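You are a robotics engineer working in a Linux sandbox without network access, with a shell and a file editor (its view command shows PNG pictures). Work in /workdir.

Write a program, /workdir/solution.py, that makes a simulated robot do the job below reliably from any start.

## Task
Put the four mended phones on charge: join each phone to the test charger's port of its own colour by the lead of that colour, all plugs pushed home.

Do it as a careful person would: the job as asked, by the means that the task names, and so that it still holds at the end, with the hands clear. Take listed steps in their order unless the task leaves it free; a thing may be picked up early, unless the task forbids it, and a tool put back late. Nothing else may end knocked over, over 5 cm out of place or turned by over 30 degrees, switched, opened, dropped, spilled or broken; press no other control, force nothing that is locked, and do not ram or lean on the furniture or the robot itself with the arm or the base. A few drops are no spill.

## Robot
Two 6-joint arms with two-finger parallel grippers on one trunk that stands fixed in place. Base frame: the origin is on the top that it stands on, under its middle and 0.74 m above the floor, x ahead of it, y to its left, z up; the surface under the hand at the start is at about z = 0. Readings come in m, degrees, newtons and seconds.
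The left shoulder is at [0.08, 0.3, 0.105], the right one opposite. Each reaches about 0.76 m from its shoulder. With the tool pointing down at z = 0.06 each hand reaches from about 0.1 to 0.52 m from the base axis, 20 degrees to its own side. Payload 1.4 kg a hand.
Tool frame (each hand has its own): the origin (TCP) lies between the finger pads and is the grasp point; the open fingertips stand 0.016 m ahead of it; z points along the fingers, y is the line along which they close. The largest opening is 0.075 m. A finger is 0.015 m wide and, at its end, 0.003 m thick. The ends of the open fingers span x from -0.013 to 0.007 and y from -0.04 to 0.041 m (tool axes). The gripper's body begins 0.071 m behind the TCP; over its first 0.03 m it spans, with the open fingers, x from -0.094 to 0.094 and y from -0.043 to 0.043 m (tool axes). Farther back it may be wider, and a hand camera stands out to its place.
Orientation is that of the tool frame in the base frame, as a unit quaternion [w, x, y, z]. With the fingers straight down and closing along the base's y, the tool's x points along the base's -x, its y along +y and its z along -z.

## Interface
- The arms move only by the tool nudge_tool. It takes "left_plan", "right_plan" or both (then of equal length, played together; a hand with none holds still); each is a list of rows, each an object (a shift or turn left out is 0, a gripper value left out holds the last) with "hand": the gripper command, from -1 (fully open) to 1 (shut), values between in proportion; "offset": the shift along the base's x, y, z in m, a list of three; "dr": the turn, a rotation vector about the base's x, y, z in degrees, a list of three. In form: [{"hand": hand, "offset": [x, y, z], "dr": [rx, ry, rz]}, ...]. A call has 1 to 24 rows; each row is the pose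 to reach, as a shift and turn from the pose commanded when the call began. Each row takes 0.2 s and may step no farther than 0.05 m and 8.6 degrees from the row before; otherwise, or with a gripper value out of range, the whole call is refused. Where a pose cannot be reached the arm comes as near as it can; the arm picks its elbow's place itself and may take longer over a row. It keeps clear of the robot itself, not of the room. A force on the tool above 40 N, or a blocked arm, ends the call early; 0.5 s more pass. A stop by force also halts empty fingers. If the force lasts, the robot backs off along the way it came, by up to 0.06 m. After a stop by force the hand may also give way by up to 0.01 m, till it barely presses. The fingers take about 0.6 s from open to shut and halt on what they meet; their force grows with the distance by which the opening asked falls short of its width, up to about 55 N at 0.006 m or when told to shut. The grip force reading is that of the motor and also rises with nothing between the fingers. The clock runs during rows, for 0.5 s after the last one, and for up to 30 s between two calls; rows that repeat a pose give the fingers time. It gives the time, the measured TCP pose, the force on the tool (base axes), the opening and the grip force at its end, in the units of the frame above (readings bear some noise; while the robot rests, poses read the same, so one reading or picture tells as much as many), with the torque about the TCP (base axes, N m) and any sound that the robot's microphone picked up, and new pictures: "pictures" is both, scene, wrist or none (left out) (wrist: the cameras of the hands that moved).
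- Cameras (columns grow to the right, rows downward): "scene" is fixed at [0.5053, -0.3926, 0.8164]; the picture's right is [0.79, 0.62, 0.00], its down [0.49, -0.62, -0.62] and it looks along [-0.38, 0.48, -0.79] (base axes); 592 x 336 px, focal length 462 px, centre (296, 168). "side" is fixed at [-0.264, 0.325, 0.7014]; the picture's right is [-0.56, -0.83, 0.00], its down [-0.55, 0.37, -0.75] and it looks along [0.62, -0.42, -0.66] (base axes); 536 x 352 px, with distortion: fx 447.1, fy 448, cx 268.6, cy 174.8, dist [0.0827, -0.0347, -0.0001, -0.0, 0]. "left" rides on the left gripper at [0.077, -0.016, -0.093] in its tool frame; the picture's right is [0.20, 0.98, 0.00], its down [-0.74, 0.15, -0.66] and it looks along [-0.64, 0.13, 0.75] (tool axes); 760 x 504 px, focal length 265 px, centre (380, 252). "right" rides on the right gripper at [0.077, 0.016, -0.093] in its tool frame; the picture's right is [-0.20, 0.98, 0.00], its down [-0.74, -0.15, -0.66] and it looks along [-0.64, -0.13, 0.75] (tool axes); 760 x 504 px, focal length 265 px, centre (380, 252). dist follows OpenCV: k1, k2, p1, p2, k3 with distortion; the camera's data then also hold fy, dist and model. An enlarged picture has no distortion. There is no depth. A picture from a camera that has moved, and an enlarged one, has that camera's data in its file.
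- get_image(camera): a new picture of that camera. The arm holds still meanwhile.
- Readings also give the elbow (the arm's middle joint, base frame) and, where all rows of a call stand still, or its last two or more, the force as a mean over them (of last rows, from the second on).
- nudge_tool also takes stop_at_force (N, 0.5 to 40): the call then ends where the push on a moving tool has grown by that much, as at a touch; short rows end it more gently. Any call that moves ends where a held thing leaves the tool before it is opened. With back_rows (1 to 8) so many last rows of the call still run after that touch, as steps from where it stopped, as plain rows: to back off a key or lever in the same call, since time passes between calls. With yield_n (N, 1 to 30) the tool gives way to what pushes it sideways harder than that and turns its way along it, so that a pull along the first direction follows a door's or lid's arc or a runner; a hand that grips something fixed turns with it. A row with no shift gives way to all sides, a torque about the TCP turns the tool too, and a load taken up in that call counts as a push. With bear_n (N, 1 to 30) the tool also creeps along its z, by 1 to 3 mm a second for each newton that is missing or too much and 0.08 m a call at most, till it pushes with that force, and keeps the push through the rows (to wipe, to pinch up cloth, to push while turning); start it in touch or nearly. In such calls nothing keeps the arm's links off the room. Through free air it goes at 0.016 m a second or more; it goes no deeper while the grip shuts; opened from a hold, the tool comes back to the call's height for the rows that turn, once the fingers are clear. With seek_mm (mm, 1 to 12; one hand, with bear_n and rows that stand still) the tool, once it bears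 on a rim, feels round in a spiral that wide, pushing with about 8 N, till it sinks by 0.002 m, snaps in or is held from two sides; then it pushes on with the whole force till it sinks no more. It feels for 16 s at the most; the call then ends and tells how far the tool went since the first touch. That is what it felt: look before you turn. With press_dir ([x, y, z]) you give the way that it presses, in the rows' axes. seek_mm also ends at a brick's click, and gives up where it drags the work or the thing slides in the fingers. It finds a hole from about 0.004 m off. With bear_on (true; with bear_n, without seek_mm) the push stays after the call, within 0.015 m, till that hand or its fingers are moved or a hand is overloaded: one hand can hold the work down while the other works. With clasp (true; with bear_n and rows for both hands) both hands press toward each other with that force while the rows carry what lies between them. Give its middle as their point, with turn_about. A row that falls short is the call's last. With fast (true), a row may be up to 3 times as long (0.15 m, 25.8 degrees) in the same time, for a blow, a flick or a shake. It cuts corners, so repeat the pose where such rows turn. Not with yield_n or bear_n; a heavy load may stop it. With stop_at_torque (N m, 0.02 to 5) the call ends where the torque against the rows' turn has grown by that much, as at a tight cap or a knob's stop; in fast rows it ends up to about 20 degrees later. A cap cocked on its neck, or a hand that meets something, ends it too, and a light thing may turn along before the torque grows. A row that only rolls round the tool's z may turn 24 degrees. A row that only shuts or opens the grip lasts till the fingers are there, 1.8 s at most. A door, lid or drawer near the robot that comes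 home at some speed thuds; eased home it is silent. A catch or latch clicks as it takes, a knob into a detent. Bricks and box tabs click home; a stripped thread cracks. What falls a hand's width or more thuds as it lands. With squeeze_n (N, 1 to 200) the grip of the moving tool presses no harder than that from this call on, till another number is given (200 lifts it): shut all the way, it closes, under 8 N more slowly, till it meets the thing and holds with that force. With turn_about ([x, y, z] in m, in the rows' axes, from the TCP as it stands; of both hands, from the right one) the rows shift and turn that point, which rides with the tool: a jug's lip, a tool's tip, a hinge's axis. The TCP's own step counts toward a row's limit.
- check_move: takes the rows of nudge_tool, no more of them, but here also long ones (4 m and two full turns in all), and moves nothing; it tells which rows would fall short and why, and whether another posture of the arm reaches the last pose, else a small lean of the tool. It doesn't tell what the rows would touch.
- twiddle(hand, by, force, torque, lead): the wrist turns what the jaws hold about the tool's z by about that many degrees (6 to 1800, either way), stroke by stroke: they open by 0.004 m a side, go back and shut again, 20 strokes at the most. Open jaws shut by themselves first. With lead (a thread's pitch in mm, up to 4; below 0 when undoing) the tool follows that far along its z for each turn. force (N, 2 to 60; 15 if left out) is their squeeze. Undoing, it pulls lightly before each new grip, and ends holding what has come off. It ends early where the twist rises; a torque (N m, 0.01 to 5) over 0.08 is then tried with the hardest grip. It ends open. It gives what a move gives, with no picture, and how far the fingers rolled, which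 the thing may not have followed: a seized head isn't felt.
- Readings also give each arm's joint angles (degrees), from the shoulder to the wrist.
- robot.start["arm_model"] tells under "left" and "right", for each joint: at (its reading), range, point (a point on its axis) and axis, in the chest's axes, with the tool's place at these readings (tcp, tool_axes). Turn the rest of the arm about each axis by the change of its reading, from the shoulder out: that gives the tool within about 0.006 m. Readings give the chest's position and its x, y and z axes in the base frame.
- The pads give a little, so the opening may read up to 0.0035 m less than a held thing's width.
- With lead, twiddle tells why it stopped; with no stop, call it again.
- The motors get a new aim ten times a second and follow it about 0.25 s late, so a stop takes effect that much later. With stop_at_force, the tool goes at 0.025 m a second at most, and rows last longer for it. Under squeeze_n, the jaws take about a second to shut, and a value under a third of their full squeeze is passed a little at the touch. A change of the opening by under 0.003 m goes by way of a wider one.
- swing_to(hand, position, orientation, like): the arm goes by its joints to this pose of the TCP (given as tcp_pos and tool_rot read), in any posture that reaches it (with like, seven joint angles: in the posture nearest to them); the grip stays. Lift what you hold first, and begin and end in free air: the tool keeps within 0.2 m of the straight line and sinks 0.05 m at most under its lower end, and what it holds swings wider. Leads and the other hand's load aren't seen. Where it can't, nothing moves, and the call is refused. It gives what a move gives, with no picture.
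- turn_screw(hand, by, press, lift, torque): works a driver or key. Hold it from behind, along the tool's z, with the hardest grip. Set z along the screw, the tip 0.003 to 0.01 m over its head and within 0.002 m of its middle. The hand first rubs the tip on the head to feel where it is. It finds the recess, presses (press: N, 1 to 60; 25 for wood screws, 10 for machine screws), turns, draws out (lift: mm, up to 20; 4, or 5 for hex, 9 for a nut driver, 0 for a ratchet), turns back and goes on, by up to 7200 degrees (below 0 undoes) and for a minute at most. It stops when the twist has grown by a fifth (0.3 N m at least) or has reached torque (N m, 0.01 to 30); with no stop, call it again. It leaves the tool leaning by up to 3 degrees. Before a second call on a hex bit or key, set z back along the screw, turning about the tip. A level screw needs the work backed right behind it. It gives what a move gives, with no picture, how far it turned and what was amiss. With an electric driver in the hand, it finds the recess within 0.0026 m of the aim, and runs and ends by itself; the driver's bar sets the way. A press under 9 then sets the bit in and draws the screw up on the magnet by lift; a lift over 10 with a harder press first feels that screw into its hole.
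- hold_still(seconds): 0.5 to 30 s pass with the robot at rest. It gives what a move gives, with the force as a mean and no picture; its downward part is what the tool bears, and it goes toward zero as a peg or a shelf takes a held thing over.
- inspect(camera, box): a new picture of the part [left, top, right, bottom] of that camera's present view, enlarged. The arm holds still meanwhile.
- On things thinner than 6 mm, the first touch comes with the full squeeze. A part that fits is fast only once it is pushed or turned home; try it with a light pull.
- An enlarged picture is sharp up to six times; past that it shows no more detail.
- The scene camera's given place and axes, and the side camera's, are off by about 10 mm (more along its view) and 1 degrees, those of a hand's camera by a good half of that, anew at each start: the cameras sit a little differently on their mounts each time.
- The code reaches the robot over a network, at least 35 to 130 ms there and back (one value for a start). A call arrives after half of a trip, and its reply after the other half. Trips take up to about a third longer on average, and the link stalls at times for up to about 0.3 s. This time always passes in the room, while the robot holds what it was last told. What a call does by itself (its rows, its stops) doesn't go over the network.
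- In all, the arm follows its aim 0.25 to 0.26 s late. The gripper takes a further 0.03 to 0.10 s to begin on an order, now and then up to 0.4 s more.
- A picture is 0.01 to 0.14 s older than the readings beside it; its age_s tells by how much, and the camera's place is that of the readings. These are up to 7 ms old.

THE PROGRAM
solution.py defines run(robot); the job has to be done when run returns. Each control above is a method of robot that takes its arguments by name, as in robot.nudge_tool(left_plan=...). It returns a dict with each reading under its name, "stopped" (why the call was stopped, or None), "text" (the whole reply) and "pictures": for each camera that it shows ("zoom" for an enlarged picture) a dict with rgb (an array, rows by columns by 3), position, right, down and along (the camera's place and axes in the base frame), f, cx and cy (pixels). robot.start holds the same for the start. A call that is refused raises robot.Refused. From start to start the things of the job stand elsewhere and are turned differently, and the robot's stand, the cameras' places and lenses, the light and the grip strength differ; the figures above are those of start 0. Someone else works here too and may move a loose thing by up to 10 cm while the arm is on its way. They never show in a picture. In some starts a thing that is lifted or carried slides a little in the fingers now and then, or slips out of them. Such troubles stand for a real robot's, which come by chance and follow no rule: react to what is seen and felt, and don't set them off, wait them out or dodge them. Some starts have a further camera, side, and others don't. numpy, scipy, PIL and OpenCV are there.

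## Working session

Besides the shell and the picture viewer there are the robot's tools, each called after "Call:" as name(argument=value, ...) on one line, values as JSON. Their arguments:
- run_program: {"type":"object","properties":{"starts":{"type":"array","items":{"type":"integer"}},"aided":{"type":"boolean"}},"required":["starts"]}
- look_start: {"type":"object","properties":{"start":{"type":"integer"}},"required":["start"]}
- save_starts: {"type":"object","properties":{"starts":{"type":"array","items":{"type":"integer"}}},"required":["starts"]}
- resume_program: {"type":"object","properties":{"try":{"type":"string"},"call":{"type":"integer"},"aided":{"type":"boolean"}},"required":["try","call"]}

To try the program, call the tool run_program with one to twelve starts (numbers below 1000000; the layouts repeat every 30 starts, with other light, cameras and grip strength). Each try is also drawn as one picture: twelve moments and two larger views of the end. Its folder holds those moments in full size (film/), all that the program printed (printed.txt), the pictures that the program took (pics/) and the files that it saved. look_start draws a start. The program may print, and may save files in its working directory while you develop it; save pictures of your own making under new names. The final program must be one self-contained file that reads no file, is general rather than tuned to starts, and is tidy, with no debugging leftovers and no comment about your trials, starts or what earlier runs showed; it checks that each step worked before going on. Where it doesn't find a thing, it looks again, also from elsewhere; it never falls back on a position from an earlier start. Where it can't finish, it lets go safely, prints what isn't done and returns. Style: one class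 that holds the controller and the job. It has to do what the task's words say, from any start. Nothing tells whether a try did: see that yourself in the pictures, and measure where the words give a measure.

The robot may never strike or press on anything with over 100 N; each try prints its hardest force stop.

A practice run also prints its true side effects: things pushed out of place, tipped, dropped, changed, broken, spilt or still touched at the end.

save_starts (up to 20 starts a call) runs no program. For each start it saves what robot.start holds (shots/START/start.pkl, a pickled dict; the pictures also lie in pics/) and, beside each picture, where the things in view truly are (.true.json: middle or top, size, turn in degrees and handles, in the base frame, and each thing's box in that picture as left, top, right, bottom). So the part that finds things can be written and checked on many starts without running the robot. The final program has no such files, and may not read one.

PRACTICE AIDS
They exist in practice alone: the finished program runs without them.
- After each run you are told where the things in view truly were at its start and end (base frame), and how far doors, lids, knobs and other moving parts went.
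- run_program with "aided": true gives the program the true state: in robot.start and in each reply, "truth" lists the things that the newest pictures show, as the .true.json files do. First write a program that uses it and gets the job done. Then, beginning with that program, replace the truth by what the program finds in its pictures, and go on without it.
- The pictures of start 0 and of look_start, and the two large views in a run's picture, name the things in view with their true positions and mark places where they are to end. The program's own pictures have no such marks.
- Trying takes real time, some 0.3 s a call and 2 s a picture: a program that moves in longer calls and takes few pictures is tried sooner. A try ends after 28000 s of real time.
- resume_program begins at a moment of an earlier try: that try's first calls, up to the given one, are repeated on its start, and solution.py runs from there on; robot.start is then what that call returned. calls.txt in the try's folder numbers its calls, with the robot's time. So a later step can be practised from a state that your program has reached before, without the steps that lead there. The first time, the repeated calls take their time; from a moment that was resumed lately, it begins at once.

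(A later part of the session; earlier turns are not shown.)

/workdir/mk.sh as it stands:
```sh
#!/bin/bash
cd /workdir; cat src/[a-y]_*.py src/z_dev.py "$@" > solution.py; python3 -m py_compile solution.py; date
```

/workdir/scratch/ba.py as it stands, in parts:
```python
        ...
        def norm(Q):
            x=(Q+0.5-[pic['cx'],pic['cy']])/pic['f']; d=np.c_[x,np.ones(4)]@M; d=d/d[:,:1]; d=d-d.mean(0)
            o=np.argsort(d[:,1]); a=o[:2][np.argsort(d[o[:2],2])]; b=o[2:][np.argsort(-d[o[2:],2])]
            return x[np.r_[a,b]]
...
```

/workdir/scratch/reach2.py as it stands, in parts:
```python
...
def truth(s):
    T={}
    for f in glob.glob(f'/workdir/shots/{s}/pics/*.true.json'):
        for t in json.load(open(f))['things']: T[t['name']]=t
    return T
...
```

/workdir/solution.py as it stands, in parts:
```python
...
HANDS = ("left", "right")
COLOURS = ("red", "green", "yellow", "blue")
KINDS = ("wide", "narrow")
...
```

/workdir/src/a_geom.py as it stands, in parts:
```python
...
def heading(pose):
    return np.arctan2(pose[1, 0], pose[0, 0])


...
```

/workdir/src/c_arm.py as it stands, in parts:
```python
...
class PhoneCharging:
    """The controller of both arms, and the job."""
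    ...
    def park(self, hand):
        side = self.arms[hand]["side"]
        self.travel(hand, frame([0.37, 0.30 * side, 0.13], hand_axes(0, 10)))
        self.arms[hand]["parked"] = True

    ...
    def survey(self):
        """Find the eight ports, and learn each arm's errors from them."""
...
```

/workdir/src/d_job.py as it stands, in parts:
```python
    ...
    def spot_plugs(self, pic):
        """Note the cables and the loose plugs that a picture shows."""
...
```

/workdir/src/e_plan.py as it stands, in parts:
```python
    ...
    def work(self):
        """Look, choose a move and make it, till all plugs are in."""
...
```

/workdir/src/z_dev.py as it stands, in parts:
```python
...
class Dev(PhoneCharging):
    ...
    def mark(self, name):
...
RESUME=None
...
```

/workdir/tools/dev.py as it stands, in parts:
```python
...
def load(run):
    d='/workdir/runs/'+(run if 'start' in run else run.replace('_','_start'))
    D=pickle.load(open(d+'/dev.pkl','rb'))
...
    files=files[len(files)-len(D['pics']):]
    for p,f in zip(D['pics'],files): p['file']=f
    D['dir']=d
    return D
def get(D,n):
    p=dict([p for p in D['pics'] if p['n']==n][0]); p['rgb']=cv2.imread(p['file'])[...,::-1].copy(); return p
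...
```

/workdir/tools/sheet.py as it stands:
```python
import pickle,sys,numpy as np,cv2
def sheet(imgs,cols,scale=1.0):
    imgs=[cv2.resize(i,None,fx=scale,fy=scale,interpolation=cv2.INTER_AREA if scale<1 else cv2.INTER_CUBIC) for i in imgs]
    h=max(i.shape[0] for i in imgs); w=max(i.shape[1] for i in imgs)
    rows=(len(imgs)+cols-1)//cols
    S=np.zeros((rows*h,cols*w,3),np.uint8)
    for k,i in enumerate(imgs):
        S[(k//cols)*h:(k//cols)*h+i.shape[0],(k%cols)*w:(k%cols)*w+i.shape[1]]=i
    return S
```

```bash
cd /workdir; cat src/d_job.py
```

```text
    # ------------------------------------------------------------ finding the plugs

    def fixtures(self, pic):
        """Mask of the charger, the phones and the plugs that sit in them."""
        mask = np.zeros(pic["rgb"].shape[:2], np.uint8)
        for name, port in self.ports.items():
            boxes = [([0.075, 0, 0.002], [0.080, 0.042, 0.014]) if name[1] == "narrow"
                     else ([0.04, 0, 0.003], [0.044, 0.022, 0.020])]
            if name in self.done:
                boxes.append(([-0.014, 0, 0], [0.018, 0.013, 0.007]))
            for centre, half in boxes:
                corners = apply(inv(pic["pose"]) @ port, centre + CORNERS * half)
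                if (corners[:, 2] > 0.01).all():
                    cv2.fillConvexPoly(mask, cv2.convexHull(project(pic, corners).astype(np.int32)), 1)
        return mask > 0

    def spot_plugs(self, pic):
        """Note the cables and the loose plugs that a picture shows."""
        camera, hidden = inv(pic["pose"]), self.fixtures(pic)
        seen, masks = table_view(pic, hidden | finger_mask(pic))
        turns = [camera[:3, :3] @ rot([0, 0, yaw]) for yaw in np.radians(np.arange(0, 360, 9))]
        for colour, mask in masks.items():
            cells = np.round((self.cables[colour][:, :2] - TABLE[0, 0, :2]) / 0.001).astype(int)
            discs = TABLE[::2, ::2][mask[::2, ::2] > 0] * [1, 1, 0]
            self.cables[colour] = np.vstack([self.cables[colour][~seen[cells[:, 1], cells[:, 0]]], discs])
            kinds = [kind for kind in KINDS if (colour, kind) not in self.done]
            cover = hidden | other_colours(pic, colour)
            matches = [match_plug(pic, colour, apply(camera, place), turns, kinds, hidden=cover)
                       for place in (thick_patches(mask) if kinds else [])]
            found = {}
            for score, kind, pose in sorted(matches, key=lambda match: -match[0]):
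                pose = pic["pose"] @ pose
                if score > 0.62 and kind not in found and all(gap(pose, other)[0] > 0.018 for other in found.values()):
                    found[kind] = pose
                    self.note_plug((colour, kind), pose, score - 0.5 * gap(pose, pic["pose"])[0])

    def note_plug(self, name, pose, score):
        """Keep the best sighting of a plug since the last move; of two names for one thing the better one wins."""
        partner = partner_of(name)
        twin = partner in self.plugs and gap(self.plugs[partner], pose)[0] < 0.012
        self.note("   sees", name, round(score, 2), fmt(pose))
        if score > max(self.scores.get(name, 0), twin * self.scores.get(partner, 0)):
            self.plugs[name] = level([*pose[:2, 3], BODY[name[1]][2] / 2], heading(pose))
            self.scores[name] = score
            if twin:
                self.forget(partner)

    def forget(self, name):
        self.plugs.pop(name, None)
        self.scores.pop(name, None)

    def overlook(self, hand, x, y):
        """Look down on the table round a place."""
        side = self.arms[hand]["side"]
        for tilt, height in ((0, 0.10), (0, 0.085), (10, 0.10), (20, 0.10)):
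            pose = frame([np.clip(x, 0.21, self.row[0, 3] - 0.06), side * np.clip(side * y, -0.03, 0.30), height],
                         hand_axes(0, tilt))
            if self.can_reach(hand, pose):
                self.travel(hand, pose, grip=-1)
                return self.spot_plugs(self.look(hand))

    def looker(self, y):
        """The hand to look at a place with: the one at work, if it gets there."""
        active = [hand for hand, arm in self.arms.items() if not arm["parked"] and arm["side"] * y > -0.08]
        return active[0] if active else HANDS[int(y < 0)]

    def look_for(self, name, hand=None):
        """Look at a plug's last place, and forget the plug if it is not there."""
        x, y = self.plugs[name][:2, 3]
        self.overlook(hand or self.looker(y), x - 0.01, y)
        if name not in self.scores:
            self.forget(name)

    def find_missing(self):
        """Look all over the table for plugs whose place is not known."""
        middle = self.middle()
        for back, y in ((0.10, -0.20), (0.10, -0.06), (0.10, 0.08), (0.10, 0.22), (0.19, 0.22), (0.19, 0.08),
                        (0.19, -0.06), (0.19, -0.20), (0.10, -0.32), (0.06, -0.13), (0.06, 0.0), (0.06, 0.15),
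                        (0.10, 0.34)):
            if self.searched or len(self.plugs) + len(self.done) == len(self.ports):
                return
            self.overlook(self.looker(middle[1, 3] + y), middle[0, 3] - back, middle[1, 3] + y)
        self.searched = True

    def check_ports(self):
        """Look at all ports again; those that turn out empty are no longer counted as done."""
        for hand in HANDS:
            for across in (0.02, 0.17):
                self.view_row(hand, 0.05, across, 0.09, 0, 25)

    # ------------------------------------------------------------ handling a plug

    def measure_plug(self, hand, name, plug, zoom, slack):
        """A close look at a plug that lies near this pose; gives its pose."""
        colour, kind = name
        pic = self.look_at(hand, plug[:3, 3], zoom)
        guess, cover = inv(pic["pose"]) @ plug, other_colours(pic, colour)
        turns = [guess[:3, :3] @ rot([0, 0, yaw]) for yaw in np.radians(np.arange(-16, 17, 4))]
        score, _, pose = match_plug(pic, colour, guess[:3, 3], turns, [kind], slack, cover)
        cover |= finger_mask(pic) & (colour_map(pic, colour) < 0.15)
        fit = fit_plug(pic, colour, kind, pose, [0.005, 0.005, 0.003, 3, 1, 8], hidden=cover)
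        if not fit or fit["share"] < 0.5:
            leaning = fit_plug(pic, colour, kind, pose, [0.005, 0.005, 0.005, 20, 6, 8], hidden=cover)
            fit = leaning if leaning and leaning["share"] > 0.55 else fit
        self.note("  close", round(score, 2), fit and (round(fit["share"], 2), fmt(pic["pose"] @ fit["pose"])))
        if score < 0.55 or not fit or fit["share"] < 0.3:
            raise Trouble("the plug is not where it was")
        return unrolled(pic["pose"] @ fit["pose"])

    def pick(self, hand, name):
        """Grip a plug across its body, with the fingertips on the table, and lift it."""
        arm, kind, plug = self.arms[hand], name[1], self.plugs[name]
        grip, sink = grip_pose(kind), 0.004
        self.travel(hand, frame([0, 0, 0.03]) @ plug @ grip, grip=1 - 2 * (BODY[kind][1] + 0.013) / FULL_OPENING)
        plug = self.measure_plug(hand, name, plug, 3.5, 0.018)
        for attempt in range(3):
            self.go(hand, frame([0, 0, 0.012]) @ plug @ grip, frame([0, 0, -sink]) @ plug @ grip,
                    step=0.004, learn=False)
            plug = self.measure_plug(hand, name, plug, 4.5, 0.008)
            off = apply(inv(plug) @ self.tool(hand), TIP) - apply(grip, TIP)
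            self.note("  down", off * 1e3, fmt(inv(plug @ grip) @ self.tool(hand)))
            if abs(off[0]) < 0.003 and abs(off[1]) < 0.004 and off[2] < 0.0025:
                break
            if off[2] > 0.007 or attempt == 2:
                raise Trouble("the fingers do not get round the plug")
            sink += 0.003 * (off[2] > 0.002)
        held = inv(self.tool(hand)) @ plug
        held = frame(held[:3, 3] * [1, 0, 1], rot([0, np.arctan2(held[0, 2], held[0, 0]), 0]))
        self.held = {"hand": hand, "name": name, "pose": held}
        self.cables[name[0]] = np.zeros((0, 3))
        self.searched = False
        self.send(hand, [arm["aim"]] * 3, grip=1)
        self.check_grip()
        self.go(hand, frame([-0.012, 0, 0.018]) @ self.tool(hand), step=0.008, learn=False)

    def check_grip(self):
        width = self.reading[self.held["hand"] + "_grip_width"]
        self.note("  width", width)
        if not -0.0032 < width - BODY[self.held["name"][1]][1] < 0.0008:
            raise Trouble("the plug is not in the fingers as it should be")

    def nose(self):
        """Pose of the tip of the held plug."""
        return self.tool(self.held["hand"]) @ self.held["pose"] @ nose_of(self.held["name"][1])

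    def tool_for(self, pose, offset=(0, 0, 0)):
        """The tool's pose that puts the held plug's tip at an offset from a pose."""
        return pose @ frame(offset) @ inv(self.held["pose"] @ nose_of(self.held["name"][1]))

    def track_held(self, pic):
        """Follow a small slip of the plug in the fingers, as far as it shows across the line of sight."""
        mount = self.arms[pic["hand"]]["mount"]
        guess = inv(mount) @ self.held["pose"]
        fit = fit_plug(pic, *self.held["name"], guess, [0.002, 0.0001, 0.001, 0.1, 3, 0.1], ends_only=True)
        slip = fit and fit["pose"][:3, 3] - guess[:3, 3]
        slip = fit and slip - (slip @ unit(guess[:3, 3])) * unit(guess[:3, 3])
        self.note("  held", fit and (round(fit["share"], 2), round(np.linalg.norm(slip) * 1e3, 1), fmt(inv(guess) @ fit["pose"])))
        if not fit or fit["share"] < 0.1 or np.linalg.norm(slip) > 0.0025:
            raise Trouble("the plug has slipped in the fingers")
        self.held["pose"] = mount @ frame(slip) @ guess

    def carry(self, pose):
        """Take the held plug over the other leads; pose is the tool's."""
        hand = self.held["hand"]
        self.go(hand, raised(self.tool(hand), CARRY_HEIGHT), raised(pose, CARRY_HEIGHT), pose, step=0.018, turn=4.0)
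        self.check_grip()

    def let_go(self):
        """Open the fingers a little and draw them up."""
        hand, (_, kind) = self.held["hand"], self.held["name"]
        self.held = None
        self.open_to(hand, BODY[kind][1] + 0.010)
        self.go(hand, frame([-0.006, 0, 0.022]) @ self.tool(hand), step=0.008, learn=False)

    def put_down(self, place):
        """Lay the held plug on the table at a pose."""
        name = self.held["name"]
        pose = place @ inv(self.held["pose"])
        self.carry(frame([0, 0, 0.015]) @ pose)
        self.go(self.held["hand"], pose, step=0.005, learn=False)
        self.let_go()
        self.plugs[name] = place

    # ------------------------------------------------------------ plugging in

    def view_port(self):
        """With the plug beside its port, measure the port; gives its pose."""
        hand, name = self.held["hand"], self.held["name"]
        arm, port = self.arms[hand], self.ports[name]
        aside = arm["side"] * (BODY[name[1]][1] / 2 + 0.020)
        for offset in ([-0.030, aside, 0.016], [-0.028, aside * 1.3, 0.026], [-0.030, -aside * 1.4, 0.020]):
            if not self.can_reach(hand, self.tool_for(port, offset)):
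                continue
            self.carry(self.tool_for(port, offset))
            pic = self.look_at(hand, port[:3, 3], 6)
            cover = body_outline(pic, inv(arm["mount"]) @ self.held["pose"], name[1], tip=True)
            found = match_port(pic, *name, inv(pic["pose"]) @ port, cover, 0.009)
            fit = found and fit_port(pic, *name, found[0], 0.006, reach=0.001)
            self.note("  port", found and round(found[1] * 1e3), fit and (round(fit["share"], 2), fmt(inv(port) @ pic["pose"] @ fit["pose"])))
            if fit and fit["share"] > 0.65:
                return frame((pic["pose"] @ fit["pose"])[:3, 3], port[:3, :3])
        raise Trouble("the port cannot be seen")

    def sight(self, port, pic, reach):
        """Correct a port's place by what shows of it between the fingers, ahead of the held plug."""
        name = self.held["name"]
        cover = body_outline(pic, inv(self.arms[pic["hand"]]["mount"]) @ self.held["pose"], name[1], tip=True)
        found = match_port(pic, *name, inv(pic["pose"]) @ port, cover, reach)
        self.note("  sight", found and (round(found[1] * 1e3), fmt(inv(port) @ pic["pose"] @ found[0])))
        if found and found[1] > 0.009:
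            port = pic["pose"] @ found[0]
        self.note("    nose", fmt(inv(port) @ self.nose()))
        return port

    def line_up(self, port, offset):
        """Bring the plug's tip on to the line of sight through its port.

        An error in depth does no harm along that line. Gives the port's corrected pose and the line's direction.
        """
        hand = self.held["hand"]
        way = port[:3, :3].T @ (self.nose()[:3, 3] - self.camera(hand)[:3, 3])
        way /= way[0]
        gate = offset - 0.005 * way
        height = max(0.0, (inv(port) @ self.nose())[2, 3] - 0.002)
        self.go(hand, self.tool_for(port, [-0.026, 0, height]), self.tool_for(port, [-0.024, gate[1], 0]),
                self.tool_for(port, [-0.018, gate[1], 0]), step=0.003)
        pic = self.look_at(hand, apply(self.nose(), [-0.008, 0, 0]), 6)
        self.track_held(pic)
        port = self.sight(port, pic, 0.004)
        self.go(hand, self.tool_for(port, [-0.012, gate[1], 0.0005]), step=0.0015)
        port = self.sight(port, self.look_at(hand, apply(self.nose(), [-0.008, 0, 0]), 6), 0.002)
        for attempt in range(4):
            back = [self.tool_for(port, gate - [0.007, 0, 0])] * bool(attempt)
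            self.go(hand, *back, self.tool_for(port, gate), step=0.0015)
            miss = (inv(port) @ self.nose())[:3, 3] - gate
            self.note("    gate", fmt(inv(port) @ self.nose()))
            if np.linalg.norm(miss - miss[0] * way) < 0.0008 + 0.0002 * attempt:
                break
        return port, way

    def push_home(self, port, offset, way):
        """Lead the tip on to the port, then bear on it. Tells whether the plug snapped in."""
        hand, kind = self.held["hand"], self.held["name"][1]
        arm = self.arms[hand]
        touch = offset + (0.005 if kind == "wide" else 0.003) * way
        self.go(hand, self.tool_for(port, touch), step=0.001, learn=False)
        self.note("  touch", fmt(inv(port) @ self.nose()))
        self.look_at(hand, apply(self.nose(), [-0.008, 0, 0]), 6)
        path = self.plan(hand, [self.tool_for(port, [SHELL[kind] + 0.002, *touch[1:]])], least=10)
        if path is None:
            raise Trouble(f"the {hand} arm cannot reach")
        pose, jac = forward(arm["chain"], path[-1], True)
        lever = pose[:3, :3] @ (self.held["pose"] @ nose_of(kind))[:3, 3]
        give = jac.T @ np.r_[port[:3, 0], np.cross(lever, port[:3, 0])] / STIFFNESS
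        force = 13.0
        reply = self.follow(hand, path, learn=False, loads=np.outer(np.linspace(0, 1, len(path)) ** 1.5 * force, give))
        self.note("  press", force, fmt(inv(port) @ self.nose()), [l for l in reply["text"].split("\n") if "heard" in l])
        while "snap" not in reply["text"] and force < 18:
            force += 3
            reply = self.send(hand, [arm["aim"] + give * more for more in (1, 2, 3, 3)])
            self.note("  press", force, fmt(inv(port) @ self.nose()), [l for l in reply["text"].split("\n") if "heard" in l])
        rest = self.solve(hand, frame(-0.00012 * force * port[:3, 0]) @ self.tool(hand)) + arm["edges"].mean(0)
        self.send(hand, [arm["aim"] + (rest - arm["aim"]) * share for share in (0.3, 0.6, 0.85, 1)])
        self.note("  rest", fmt(inv(port) @ self.nose()))
        return "snap" in reply["text"]

    def insert(self):
        """Put the held plug into its port and let go of it."""
        hand, name = self.held["hand"], self.held["name"]
        port = self.view_port()
        for y, z in ((0, 0.0005), (0, 0.002), (0, -0.001), (0.001, 0.001), (-0.001, 0.001)):
            offset = np.array([0, y, z])
            port, way = self.line_up(port, offset)
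            home = self.push_home(port, offset, way)
            self.note("TRY", hand, name, (y, z), home)
            if home:
                self.done.add(name)
                self.forget(name)
                self.let_go()
                return
            self.go(hand, frame(-0.012 * port[:3, 0]) @ self.tool(hand), step=0.002, learn=False)
            self.check_grip()
        raise Trouble("the plug does not go in")
```

```bash
cd /workdir; cat src/e_plan.py src/z_dev.py; cat scratch/e11.py scratch/e10.py; cat tools/dev.py tools/sn.py tools/ins.py
```

```text
    # ------------------------------------------------------------ choosing the next move

    def seat(self, name):
        """Pose of a plug that is pushed home."""
        return self.ports[name] @ frame([-BODY[name[1]][0] / 2, 0, 0])

    def takers(self, name, plug):
        """The hands that can grip a plug at this pose, the nearer one first."""
        key = name[1], plug.round(3).tobytes()
        if key not in self.reach:
            grip = plug @ grip_pose(name[1])
            self.reach[key] = [hand for hand in HANDS[::1 if plug[1, 3] > 0 else -1]
                               if self.can_reach(hand, grip, raised(grip, TRAVEL_HEIGHT))]
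        return self.reach[key]

    def carriers(self, name, plug, place=None):
        """The hands that can take a plug from this pose to a place, or else into its port; the best one first."""
        place = frame([0.015, 0, 0]) @ self.seat(name) if place is None else place
        hands = [hand for hand in self.takers(name, plug) if hand in self.takers(name, place)]
        return sorted(hands, key=lambda hand: -self.arms[hand]["side"] * (plug[1, 3] + 2 * place[1, 3]))

    def obstacle(self, colour, loose, seated):
        """A lead as discs, given the poses of the loose plugs and the names of those that are plugged in.

        As long as the lead lies as it was seen, the pictures tell; otherwise its shape is reckoned.
        """
        names = [(colour, kind) for kind in KINDS]
        high = [name in seated for name in names]
        poses = [self.seat(name) if name in seated else loose.get(name) for name in names]
        unmoved = all(name in self.done if name in seated else loose.get(name) is self.plugs.get(name)
                      for name in names)
        if (unmoved and not any(high)) or any(pose is None for pose in poses):
            return self.cables[colour]
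        if high.count(True) == 1 and not unmoved:
            poses[high[0]] = towed(poses[high[0]], poses[high[1]])
        discs = lead_obstacle(poses, high)
        return np.vstack([self.cables[colour], discs[discs[:, 2] > 0.0095]]) if unmoved else discs

    def objections(self, name, plug, loose, seated, leads):
        """What each lead holds against gripping a plug at this pose, and against taking it to its port."""
        grip, carry = np.zeros((2, len(COLOURS)))
        partner, across = partner_of(name), self.ports[name][1, 3]
        for k, colour in enumerate(COLOURS):
            ends = [self.ports[colour, kind][1, 3] for kind in KINDS if (colour, kind) in seated]
            if colour != name[0]:
                grip[k] = (2.5, 3.0, 5.0)[len(ends)] * hindrance(plug, name[1], leads[colour])
                carry[k] = 3.0 * (len(ends) == 2 and min(ends) < across < max(ends))
                continue
            carry[k] = 0.0 if self.carriers(name, plug) else 3.0
            if partner in seated:
                grip[k] = 3.0 * hindrance(plug, name[1], lead_obstacle([self.seat(partner), plug], [True, False])[:8])
            elif partner in loose:
                other = loose[partner]
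                grip[k] = 2.5 * hindrance(plug, name[1], np.array([[*other[:2, 3], 0.008]]))
                carry[k] += np.interp((other[1, 3] - across) * self.side_of(partner), [0.015, 0.035], [3.0, 0.0])
                carry[k] += 6.0 * gap(other, towed(other, self.seat(name)))[0]
        return grip, carry

    def side_of(self, name):
        """Whether a plug lay to the left (1) or right (-1) of its partner at first; its cable is untwisted so."""
        wide, narrow = (self.plugs.get((name[0], kind)) for kind in KINDS)
        if name[0] not in self.sides and wide is not None and narrow is not None:
            self.sides[name[0]] = np.sign(apply(inv(wide), narrow[:3, 3])[1])
        return self.sides.get(name[0], 0) * (1 if name[1] == "narrow" else -1)

    def outlook(self, loose, seated):
        """The trouble ahead if the loose plugs are plugged in from where they lie, in the best order."""
        names = tuple(sorted(loose))
        if not names:
            return 0.0
        table = np.zeros((len(names), len(COLOURS), 4))
        for state in range(4):
            then = seated | {name for name in names if state & (1 + KINDS.index(name[1]))}
            leads = {colour: self.obstacle(colour, loose, then) for colour in COLOURS}
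            for k, name in enumerate(names):
                partner, plug = partner_of(name), loose[name]
                if name[1] == "narrow" and partner not in self.done:
                    plug = towed(plug, self.seat(partner))
                table[k, :, state] = sum(self.objections(name, plug, loose, then, leads))
        return table[np.arange(len(names))[:, None], np.arange(len(COLOURS)), orders_of(names)].sum((1, 2)).min()

    def resting_places(self, name):
        """Places on the table for a plug, on its own side of its partner and within the cable's reach."""
        partner = partner_of(name)
        other = self.seat(partner) if partner in self.done else self.plugs.get(partner, self.plugs[name])
        for back in (0.075, 0.11, 0.145, 0.18):
            for across in np.arange(-0.26, 0.29, 0.02):
                place = self.middle() @ frame([-back, across, BODY[name[1]][2] / 2 - PORT_HEIGHT])
                if ((place[1, 3] - other[1, 3]) * self.side_of(name) > 0.04 and gap(place, other)[0] < TETHER
                        and gap(place, self.plugs[name])[0] > 0.02 and self.carriers(name, self.plugs[name], place)):
                    yield place

    def next_move(self):
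        """The best next move: (name of a plug, place to lay it or None to plug it in), or None."""
        loose, done = self.plugs, self.done
        leads = {colour: self.obstacle(colour, loose, done) for colour in COLOURS}
        moves, fetch = [], {}
        for name, plug in loose.items():
            grip, carry = self.objections(name, plug, loose, done, leads)
            fetch[name] = 2.5 * grip.sum() + self.setbacks[name]
            if self.carriers(name, plug) and (name[1] == "wide" or partner_of(name) in done):
                rest = {key: pose for key, pose in loose.items() if key != name}
                habit = 0.1 * self.arms[self.carriers(name, plug)[0]]["parked"] - 0.15 * (partner_of(name) in done)
                moves.append((fetch[name] + habit + carry.sum() + self.outlook(rest, done | {name}), name, None))
        for name, plug in loose.items():
            for place in self.resting_places(name):
                cost = fetch[name] + 1.0 + 0.7 * self.shifts[name] + 2.0 * gap(place, plug)[0]
                cost += self.objections(name, place, loose, done, leads)[0].sum()
                if not moves or cost < min(move[0] for move in moves):
                    moves.append((cost + self.outlook({**loose, name: place}, done), name, place))
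        self.note("PLAN", [(round(c, 1), n[0][0] + n[1][0], p is not None) for c, n, p in sorted(moves, key=lambda m: m[0])[:4]])
        return min(moves, key=lambda move: move[0])[1:] if moves else None

    # ------------------------------------------------------------ the job

    def make(self, name, place):
        """Plug a plug in, or lay it at a place; where that fails, the plug goes back to where it lay."""
        hand = self.carriers(name, self.plugs[name], place)[0]
        self.note("MOVE", hand, name, fmt(self.plugs[name]), "->", place is not None and fmt(place))
        try:
            self.pick(hand, name)
            if place is None:
                self.insert()
            else:
                self.put_down(place)
                self.shifts[name] += 1
            for key in self.setbacks:
                self.setbacks[key] /= 2
        except Trouble as trouble:
            self.note("TROUBLE", trouble)
            self.setbacks[name] += 1.0
            self.put_back()
        self.scores.clear()

    def put_back(self):
        """Lay a held plug back where it was picked up, or just let go if it is no longer held properly."""
        if self.held:
            try:
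                self.check_grip()
                self.put_down(self.plugs[self.held["name"]])
            except Trouble:
                if self.held:
                    self.let_go()

    def work(self):
        """Look, choose a move and make it, till all plugs are in."""
        for _ in range(40):
            if len(self.done) == len(self.ports):
                self.check_ports()
                if len(self.done) == len(self.ports):
                    return
            for _ in range(6):
                self.find_missing()
                move = self.next_move()
                if move is None or move[0] in self.scores:
                    break
                self.look_for(move[0], self.carriers(move[0], self.plugs[move[0]], move[1])[0])
            if move is None:
                return
            if move[0] in self.plugs:
                self.make(*move)
                self.checkpoint()
                if partner_of(move[0]) in self.plugs:
                    self.look_for(partner_of(move[0]))

    def checkpoint(self):
        pass


import pickle, time, traceback, copy, os
np.set_printoptions(precision=2, suppress=True, linewidth=170)
LOG=open('log.txt','w')
class Link:
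    def __init__(self, robot): self._r=robot; self.n=0; self.start=robot.start; self.Refused=robot.Refused; self.truth={}
    def __getattr__(self, name):
        f=getattr(self._r,name)
        def g(**k):
            self.n+=1
            r=f(**k)
            if r.get('truth'):
                t=r['truth']; t=t['things'] if isinstance(t,dict) else t
                self.truth={x['name']:x for x in t}
            return r
        return g
class Dev(PhoneCharging):
    def __init__(self, robot, resume=None):
        robot=Link(robot); self.pics=[]; self.marks={}
        if resume:
            n,st=pickle.load(open(f'/workdir/runs/{resume[0]}/dev.pkl','rb'))['marks'][resume[1]]
            self.__dict__.update(st); self.robot=robot; robot.n=n
        else: super().__init__(robot)
    def note(self, *w): print(f"[{self.reading['clock']:.0f}|{self.robot.n}]", *w, file=LOG, flush=True)
    def look(self, *a, **k):
        pic = super().look(*a, **k)
        d={k: v for k, v in pic.items() if k!='rgb'}; d.update(mount=self.arms[pic['hand']]['mount'].copy(), clock=self.reading['clock'], n=self.robot.n, truth=self.robot.truth, width=self.reading[pic['hand']+'_grip_width'])
        self.pics.append(d)
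        return pic
    def state(self):
        st={k: v for k, v in self.__dict__.items() if k not in ('robot', 'pics', 'marks')}
        st['reading']={k:v for k,v in st['reading'].items() if k!='pictures'}
        return copy.deepcopy(st)
    def mark(self, name):
        self.marks[name]=(self.robot.n,self.state()); self.note('MARK',name,self.robot.n)
    def checkpoint(self):
        self.mark(f'm{len(self.marks)}'); self.dump()
    def dump(self):
        pickle.dump(dict(pics=self.pics, state=self.state(), marks=self.marks), open('dev.pkl', 'wb'))
def fmt(T): return f"{T[:3,3]*1e3} {np.degrees(rotvec(T[:3,:3]))}"
RESUME=None
def run(robot):
    job = Dev(robot, RESUME)
    try: experiment(job)
    except Exception as e: traceback.print_exc(file=LOG); LOG.flush(); print('EXC',repr(e)[:80])
    job.dump()
def tr(job,colour,cam='scene',box=None):
    if cam: job.robot.inspect(camera=cam,box=box) if box else job.robot.get_image(camera=cam)
    out=[]
    for k in (f'narrow {colour} plug',f'wide {colour} plug'):
        t=job.robot.truth.get(k); out.append(t and f"{(np.array(t['centre'])*1e3).astype(int)} yaw {t.get('yaw',0)+90:.0f} tilt {t.get('tilt')} z {t.get('foot_top_z')}")
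    job.note('   TRUE',*out)
def experiment(job):
    job.survey(); job.mark('survey')
    middle = job.middle()
    for hand, y in (("right", -0.17), ("right", -0.04), ("left", 0.05), ("left", 0.19)):
        job.overlook(hand, middle[0, 3] - 0.09, middle[1, 3] + y)
        job.look(hand,[0,-0.3,1],2.0)
    job.robot.get_image(camera='scene')
    job.mark('scan'); print(len(job.ports),len(job.plugs))
def experiment(job):
    job.survey(); job.mark('survey'); job.scan(); job.mark('scan')
    for k,(do,colour,kind) in enumerate(job.steps()):
        for attempt in range(3):
            job.note('STEP',k,do.__name__,colour,kind)
            try:
                do((colour,kind)); break
            except Trouble as e:
                job.note('TROUBLE',e); job.recover()
        job.mark(f's{k}'); job.robot.get_image(camera='scene')
    for h in HANDS: job.park(h)
    print('done',len(job.done))
import sys,pickle,time,json,glob; sys.path.insert(0,'/workdir/tools')
from sheet import *
exec(''.join(open(_f).read() for _f in sorted(glob.glob('/workdir/src/[a-y]_*.py'))))
np.set_printoptions(precision=2,suppress=True,linewidth=170)
def fmt(T): return f"{T[:3,3]*1e3} {np.degrees(rotvec(T[:3,:3]))}"
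def load(run):
    d='/workdir/runs/'+(run if 'start' in run else run.replace('_','_start'))
    D=pickle.load(open(d+'/dev.pkl','rb'))
    files=[f for f in sorted(glob.glob(d+'/pics/*.png'),key=lambda f:int(f.split('/')[-1].split('_')[0])) if not f.split('/')[-1].startswith('000') and 'scene' not in f and 'side' not in f]
    files=files[len(files)-len(D['pics']):]
    for p,f in zip(D['pics'],files): p['file']=f
    D['dir']=d
    return D
def get(D,n):
    p=dict([p for p in D['pics'] if p['n']==n][0]); p['rgb']=cv2.imread(p['file'])[...,::-1].copy(); return p
def bgr(p,gain=1.0): return np.clip(p['rgb'][...,::-1]*gain,0,255).astype(np.uint8).copy()
def poly(img,pts,col=(255,255,255),closed=True): cv2.polylines(img,[(np.asarray(pts)*16).astype(np.int32)],closed,col,1,cv2.LINE_AA,4)
def dots(img,pts,col=(0,255,255)):
    for u in pts: cv2.circle(img,tuple((u*16).astype(int)),16,col,-1,cv2.LINE_AA,4)
def crop(img,u,h=120):
    u=np.asarray(u).astype(int); P=cv2.copyMakeBorder(img,h,h,h,h,0); return P[u[1]:u[1]+2*h,u[0]:u[0]+2*h]
def save(ims,cols=4,scale=1.0,name='a'): cv2.imwrite(f'/workdir/scratch/{name}.png',sheet(ims,cols,scale))
#!/usr/bin/env python3
"""sn.py RUN cols scale n... : pictures by call number (upright)"""
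exec(open('/workdir/tools/dev.py').read())
D=load(sys.argv[1]); ims=[]
for n in sys.argv[4:]:
    p=get(D,int(n)); im=bgr(p)[::-1,::-1].copy(); cv2.putText(im,n,(5,28),0,1,(255,255,255),2); ims.append(im)
save(ims,int(sys.argv[2]),float(sys.argv[3]))
import sys,glob,re,numpy as np
np.set_printoptions(precision=1,suppress=True,linewidth=170)
def vec(l): return np.array([float(x) for x in re.findall(r'\[([^\]|]*)\]',l.split(']',1)[1])[0].split()])
rows=[]
for run in sys.argv[2:]:
  for f in sorted(glob.glob(f'/workdir/runs/{run}*/log.txt')):
    last={}
    for l in open(f):
        w=l.split()
        if len(w)<2: continue
        if w[1] in('touch','rest','down','nose','gate'): last[w[1]]=vec(l)
        if w[1]=='press': last['F']=float(w[2])
        if w[1]=='TRY':
            ok='True' in l; r=(f.split('/')[-2][9:],l.split(']')[0].split('|')[1],w[2][0],w[3][2:-2],w[4][1],ok,dict(last)); rows.append(r)
            if sys.argv[1]=='v' or (sys.argv[1]=='f' and not ok): print(*r[:6],l.split(') (')[1].split(')')[0],'down',last['down'],'gate',last.get('gate',last.get('nose')),'touch',last['touch'],'rest',last['rest'],last['F'])
for h in 'lr':
  for k in 'wn':
    s=[r[6] for r in rows if r[2]==h and r[4]==k and r[5]]
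    if s: print(h,k,len(s),'of',len([r for r in rows if r[2]==h and r[4]==k]),*[f"{n} {np.mean([x[n] for x in s],0)}±{np.std([x[n] for x in s],0)}" for n in ('down','touch','rest')],'F',np.bincount([int((x['F']-13)/3) for x in s]))
```

View /workdir/start0/pics/000_scene.png

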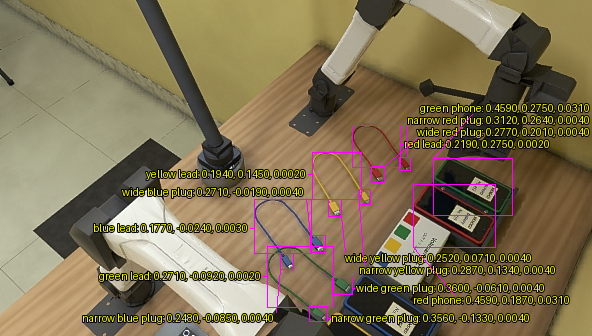

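```bash
cd /workdir; cat > scratch/e12.py <<'EOF'
def experiment(job):
    if not RESUME: job.survey(); job.mark('survey')
    job.work()
    job.mark('end')
    for h in HANDS:
        if not job.arms[h]['parked']: job.park(h)
    print('done',len(job.done))
EOF
./mk.sh scratch/e12.py; ls runs | tail -30; ls runs/022_start0 runs/022_start0/pics | head -60
```

```text
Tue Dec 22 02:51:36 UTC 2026
018_start0
019_start0
020_start12
020_start13
020_start16
020_start17
020_start2
020_start20
020_start23
020_start27
020_start3
020_start4
020_start6
020_start9
021_start1
021_start14
021_start22
021_start8
022_start13
022_start16
022_start17
022_start2
022_start20
022_start23
022_start27
022_start3
022_start4
022_start6
022_start7
022_start9ls: cannot access 'runs/022_start0': No such file or directory
ls: cannot access 'runs/022_start0/pics': No such file or directory
```

```bash
cd /workdir; cat scratch/o1.py; cat > scratch/sp1.py <<'EOF'
exec(open('/workdir/tools/dev.py').read())
for s in sys.argv[2:]:
    D=load(f'{sys.argv[1]}_{s}')
    job=PhoneCharging.__new__(PhoneCharging); job.__dict__.update(D['marks']['survey'][1])
    job.scores={}; job.cables={c:np.zeros((0,3)) for c in COLOURS}; job.plugs={}
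    n0=D['marks']['survey'][0]; t=time.time(); truth={}
    for p in D['pics']:
        truth.update(p['truth'])
        if p['n']>n0 and p['f']<400:
            job.spot_plugs(get(D,p['n']))
    out=[]
    for c in COLOURS:
        for k in KINDS:
            T=truth.get(f'{k} {c} plug')
            if (c,k) not in job.plugs: out.append(f'{c[0]}{k[0]} MISSING'); continue
            P=job.plugs[c,k]
            if T: out.append(f"{c[0]}{k[0]} {job.scores[c,k]:.2f} {np.linalg.norm(P[:2,3]-T['centre'][:2])*1e3:.0f}mm {(np.degrees(heading(P))-T.get('yaw',0)-90+180)%360-180:.0f}d")
    print(s,f'{time.time()-t:.1f}s',' | '.join(out))
EOF
python3 scratch/sp1.py 022 2 3 4 6 7 9 13 16 17 20 23 27
```

```text
exec(open('/workdir/tools/dev.py').read())
def top(D,pics,sc=1500):
    st=D['state']; c=np.mean([p[:3,3] for p in st['ports'].values()],0)
    y,x=np.meshgrid(c[1]+0.31-np.arange(int(0.62*sc))/sc, c[0]+0.02-np.arange(int(0.24*sc))/sc)
    P=np.stack([x,y,0*x+0.004],-1); out=np.zeros(x.shape+(3,),np.uint8); best=np.full(x.shape,1e9)
    for p in pics:
        L=apply(inv(p['pose']),P); u=project(p,L); ok=in_picture(p,u)&(L[...,2]>0.02)
        rgb=sample(p['rgb'].astype(np.float32),u); d=np.abs(y-p['pose'][1,3])+1e3*(sample(finger_mask(p).astype(np.float32),u)>0.5)
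        sel=ok&(d<best); out[sel]=rgb[sel][:,::-1]; best[sel]=d[sel]
    return out
if __name__=='__main__':
  ims=[]
  for s in sys.argv[2:]:
    D=load(f'{sys.argv[1]}_{s}'); pics=[get(D,p['n']) for p in D['pics'] if p['f']<400]
    im=top(D,pics[:4]); cv2.putText(im,s,(5,30),0,1,(255,255,255),2); ims.append(im)
  save(ims,2,1.0)
2 2.7s rw 0.79 2mm 5d | rn 0.78 1mm 4d | gw 0.80 6mm -1d | gn 0.74 7mm -1d | yw 0.83 5mm -2d | yn 0.81 2mm 3d | bw 0.60 4mm 0d | bn 0.84 8mm 0d
3 2.6s rw 0.81 12mm 5d | rn 0.80 12mm 5d | gw 0.79 12mm -2d | gn 0.83 9mm -2d | yw 0.80 14mm -3d | yn 0.81 14mm -2d | bw 0.86 9mm 2d | bn 0.85 8mm 2d
4 2.3s rw 0.86 10mm -1d | rn 0.82 12mm -1d | gw 0.83 15mm -2d | gn 0.84 14mm -2d | yw 0.82 11mm -6d | yn 0.78 12mm -6d | bw 0.82 15mm 0d | bn 0.85 16mm 0d
6 2.1s rw 0.56 16mm 0d | rn MISSING | gw 0.84 18mm 0d | gn 0.85 16mm 0d | yw 0.80 19mm 4d | yn 0.77 20mm -5d | bw 0.82 17mm -2d | bn 0.81 17mm -2d
7 2.2s rw 0.81 4mm 5d | rn 0.77 5mm -4d | gw 0.81 5mm -5d | gn 0.81 2mm 4d | yw 0.79 1mm -4d | yn 0.79 1mm -4d | bw 0.83 4mm 3d | bn 0.84 4mm 3d
9 2.4s rw 0.83 4mm -2d | rn 0.82 4mm -2d | gw 0.84 6mm 0d | gn 0.83 9mm -0d | yw 0.81 6mm -2d | yn 0.80 5mm -2d | bw 0.84 8mm 2d | bn 0.83 9mm 2d
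13 2.1s rw 0.75 11mm 1d | rn 0.78 10mm 1d | gw 0.79 16mm -2d | gn 0.81 13mm -2d | yw 0.80 11mm -4d | yn 0.78 13mm -4d | bw 0.82 7mm -6d | bn 0.80 9mm 3d
16 2.0s rw 0.71 14mm 0d | rn 0.83 12mm 0d | gw 0.80 7mm -1d | gn 0.80 11mm -1d | yw 0.82 13mm -0d | yn 0.78 12mm -0d | bw 0.85 9mm 0d | bn 0.82 8mm 0d
17 2.0s rw 0.84 10mm -1d | rn 0.81 8mm 1d | gw 0.81 14mm 0d | gn 0.84 13mm 0d | yw 0.85 11mm -1d | yn 0.81 10mm -1d | bw 0.81 13mm -4d | bn 0.81 13mm 5d
20 2.2s rw 0.76 18mm -3d | rn 0.77 19mm -3d | gw 0.76 19mm -0d | gn 0.80 17mm 0d | yw 0.85 16mm 2d | yn 0.83 14mm 3d | bw 0.79 16mm -4d | bn 0.77 15mm 5d
23 2.4s rw 0.79 7mm -3d | rn 0.78 9mm -3d | gw 0.78 5mm 2d | gn 0.80 5mm 2d | yw 0.81 10mm 2d | yn 0.82 6mm 2d | bw 0.87 5mm -1d | bn 0.84 5mm -1d
27 2.1s rw 0.84 16mm 0d | rn 0.82 14mm 0d | gw 0.84 13mm 5d | gn 0.86 12mm 3d | yw 0.83 15mm -1d | yn 0.82 14mm -1d | bw 0.80 13mm -1d | bn 0.82 10mm -2d
```

Call:
run_program(starts=[1,0,2,6], aided=true)

```text
start 1: the program ran to its end; ended at 1132 s after 575 calls; force stops 0; side effects: none; picture: runs/023_start1/film.png
truly, at the start (base frame, m): green lead middle [0.302, 0.003, 0.002]; wide green plug middle [0.393, -0.022, 0.004], turned -127.0 degrees; narrow green plug middle [0.348, -0.079, 0.004], turned -128.0 degrees; red lead middle [0.282, 0.2, 0.002]; wide red plug middle [0.375, 0.219, 0.004], turned -55.0 degrees; narrow red plug middle [0.333, 0.278, 0.004], turned -55.0 degrees; blue lead middle [0.313, -0.277, 0.002]; wide blue plug middle [0.374, -0.204, 0.004], turned -62.0 degrees; narrow blue plug middle [0.407, -0.268, 0.004], turned -62.0 degrees; yellow lead middle [0.279, 0.104, 0.002]; wide yellow plug middle [0.344, 0.038, 0.004], turned -115.0 degrees; narrow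 yellow plug middle [0.372, 0.099, 0.004], turned -114.0 degrees; large camera middle [0.415, -0.359, 0.016], turned -86.0 degrees; small camera middle [0.339, -0.359, 0.016], turned -90.0 degrees; green phone middle [0.509, 0.225, 0.031], turned -90.0 degrees; logic board middle [0.415, -0.415, 0.015], turned -86.0 degrees
truly, at the end (base frame, m): green lead middle [0.257, -0.097, 0.002]; wide green plug middle [0.331, -0.042, 0.004], turned -82.0 degrees; narrow green plug middle [0.354, -0.13, 0.004], turned -90.0 degrees; red lead middle [0.338, 0.103, 0.017]; wide red plug middle [0.423, 0.064, 0.031], turned -90.0 degrees; narrow red plug middle [0.423, 0.137, 0.031], turned -90.0 degrees; blue lead middle [0.338, -0.077, 0.016]; wide blue plug middle [0.423, -0.044, 0.031], turned -90.0 degrees; narrow blue plug middle [0.423, -0.117, 0.03], turned -90.0 degrees; yellow lead middle [0.29, -0.006, 0.011]; wide yellow plug middle [0.422, -0.008, 0.031], turned -92.0 degrees; narrow yellow plug middle [0.273, 0.081, 0.004], turned -60.0 degrees; small camera middle [0.339, -0.359, 0.016], turned -90.0 degrees; large camera middle [0.415, -0.359, 0.016], turned -86.0 degrees; selfie camera middle [0.349, -0.415, 0.015], turned -85.0 degrees; camera bezel middle [0.257, -0.359, 0.015], turned -90.0 degrees
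done 5

start 0: the program ran to its end; ended at 1139 s after 501 calls; force stops 0; side effects: none; picture: runs/023_start0/film.png
truly, at the start (base frame, m): green lead middle [0.271, -0.092, 0.002]; wide green plug middle [0.36, -0.061, 0.004], turned -93.0 degrees; narrow green plug middle [0.356, -0.133, 0.004], turned -93.0 degrees; red lead middle [0.219, 0.275, 0.002]; wide red plug middle [0.277, 0.201, 0.004], turned -119.0 degrees; narrow red plug middle [0.312, 0.264, 0.004], turned -119.0 degrees; blue lead middle [0.177, -0.024, 0.003]; wide blue plug middle [0.271, -0.019, 0.004], turned -110.0 degrees; narrow blue plug middle [0.248, -0.085, 0.004], turned -109.0 degrees; yellow lead middle [0.194, 0.145, 0.002]; wide yellow plug middle [0.252, 0.071, 0.004], turned -120.0 degrees; narrow yellow plug middle [0.287, 0.134, 0.004], turned -120.0 degrees; green phone middle [0.459, 0.275, 0.031], turned -90.0 degrees; large camera middle [0.365, -0.309, 0.016], turned -86.0 degrees; logic board middle [0.365, -0.365, 0.015], turned -86.0 degrees; red phone middle [0.459, 0.187, 0.031], turned -90.0 degrees
truly, at the end (base frame, m): green lead middle [0.269, 0.051, 0.011]; wide green plug middle [0.373, 0.077, 0.031], turned -87.0 degrees; narrow green plug middle [0.28, -0.059, 0.012], turned 176.0 degrees; red lead middle [0.277, 0.132, 0.018]; wide red plug middle [0.373, 0.114, 0.03], turned -90.0 degrees; narrow red plug middle [0.349, 0.185, 0.031], turned -84.0 degrees; blue lead middle [0.279, -0.035, 0.018]; wide blue plug middle [0.373, 0.006, 0.031], turned -90.0 degrees; narrow blue plug middle [0.248, -0.025, 0.01], turned -27.0 degrees; yellow lead middle [0.249, 0.081, 0.011]; wide yellow plug middle [0.373, 0.042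, 0.031], turned -90.0 degrees; narrow yellow plug middle [0.253, 0.19, 0.005], turned -58.0 degrees; large camera middle [0.365, -0.309, 0.016], turned -86.0 degrees; logic board middle [0.365, -0.365, 0.015], turned -86.0 degrees; small camera middle [0.289, -0.309, 0.016], turned -90.0 degrees; green phone middle [0.459, 0.275, 0.031], turned -90.0 degrees
done 5

start 2: the program ran to its end; ended at 709 s after 354 calls; force stops 0; side effects: ch lead red is still touched; picture: runs/023_start2/film.png
truly, at the start (base frame, m): green lead middle [0.324, -0.101, 0.007]; wide green plug middle [0.394, -0.041, 0.004], turned -71.0 degrees; narrow green plug middle [0.417, -0.109, 0.004], turned -71.0 degrees; red lead middle [0.286, 0.2, 0.004]; wide red plug middle [0.377, 0.184, 0.005], turned -77.0 degrees; narrow red plug middle [0.363, 0.256, 0.004], turned -76.0 degrees; blue lead middle [0.231, -0.11, 0.002]; wide blue plug middle [0.311, -0.06, 0.004], turned -81.0 degrees; narrow blue plug middle [0.323, -0.131, 0.004], turned -81.0 degrees; yellow lead middle [0.265, 0.12, 0.004]; wide yellow plug middle [0.322, 0.041, 0.004], turned -124.0 degrees; narrow yellow plug middle [0.355, 0.106, 0.004], turned -120.0 degrees; large camera middle [0.415, -0.359, 0.016], turned -86.0 degrees; small camera middle [0.339, -0.359, 0.016], turned -90.0 degrees; green phone middle [0.509, 0.225, 0.031], turned -90.0 degrees; logic board middle [0.415, -0.415, 0.015], turned -86.0 degrees
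truly, at the end (base frame, m): green lead middle [0.358, 0.135, 0.02]; wide green plug middle [0.423, 0.028, 0.031], turned -90.0 degrees; narrow green plug middle [0.423, 0.225, 0.031], turned -90.0 degrees; red lead middle [0.339, 0.104, 0.012]; wide red plug middle [0.423, 0.064, 0.031], turned -90.0 degrees; narrow red plug middle [0.423, 0.138, 0.028], turned -92.0 degrees; blue lead middle [0.338, -0.081, 0.017]; wide blue plug middle [0.423, -0.044, 0.031], turned -90.0 degrees; narrow blue plug middle [0.423, -0.117, 0.031], turned -90.0 degrees; yellow lead middle [0.328, 0.046, 0.014]; wide yellow plug middle [0.423, -0.008, 0.031], turned -90.0 degrees; narrow yellow plug middle [0.381, 0.152, 0.005], turned -33.0 degrees; red phone middle [0.509, 0.137, 0.031], turned -90.0 degrees; green phone middle [0.509, 0.225, 0.031], turned -90.0 degrees; blue phone middle [0.509, -0.117, 0.031], turned -90.0 degrees; yellow phone middle [0.509, -0.205, 0.031], turned -90.0 degrees
EXC Trouble('the right arm cannot reach')

start 6: the program ran to its end; ended at 846 s after 404 calls; force stops 0; side effects: none; picture: runs/023_start6/film.png
truly, at the start (base frame, m): green lead middle [0.252, 0.029, 0.002]; wide green plug middle [0.337, 0.079, 0.004], turned -90.0 degrees; narrow green plug middle [0.337, 0.007, 0.004], turned -90.0 degrees; red lead middle [0.179, 0.084, 0.002]; wide red plug middle [0.273, 0.077, 0.004], turned -72.0 degrees; narrow red plug middle [0.25, 0.145, 0.004], turned -72.0 degrees; blue lead middle [0.317, -0.245, 0.002]; wide blue plug middle [0.375, -0.171, 0.004], turned -61.0 degrees; narrow blue plug middle [0.41, -0.234, 0.004], turned -61.0 degrees; yellow lead middle [0.329, 0.141, 0.002]; wide yellow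 plug middle [0.414, 0.1, 0.004], turned -94.0 degrees; narrow yellow plug middle [0.419, 0.171, 0.004], turned -94.0 degrees; large camera middle [0.415, -0.359, 0.016], turned -86.0 degrees; small camera middle [0.339, -0.359, 0.016], turned -90.0 degrees; green phone middle [0.509, 0.225, 0.031], turned -90.0 degrees; logic board middle [0.415, -0.415, 0.015], turned -86.0 degrees
truly, at the end (base frame, m): green lead middle [0.333, -0.014, 0.012]; wide green plug middle [0.423, 0.028, 0.032], turned -90.0 degrees; narrow green plug middle [0.412, -0.025, 0.004], turned -82.0 degrees; red lead middle [0.339, 0.094, 0.017]; wide red plug middle [0.423, 0.064, 0.031], turned -90.0 degrees; narrow red plug middle [0.423, 0.137, 0.031], turned -90.0 degrees; blue lead middle [0.317, -0.245, 0.002]; wide blue plug middle [0.375, -0.171, 0.004], turned -61.0 degrees; narrow blue plug middle [0.41, -0.234, 0.004], turned -61.0 degrees; yellow lead middle [0.168, 0.046, 0.002]; wide yellow plug middle [0.255, 0.014, 0.004], turned -89.0 degrees; narrow yellow plug middle [0.255, 0.075, 0.004], turned -94.0 degrees; large camera middle [0.415, -0.359, 0.016], turned -86.0 degrees; small camera middle [0.339, -0.359, 0.016], turned -90.0 degrees; logic board middle [0.415, -0.415, 0.015], turned -86.0 degrees; selfie camera middle [0.349, -0.415, 0.015], turned -85.0 degrees
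done 3
```

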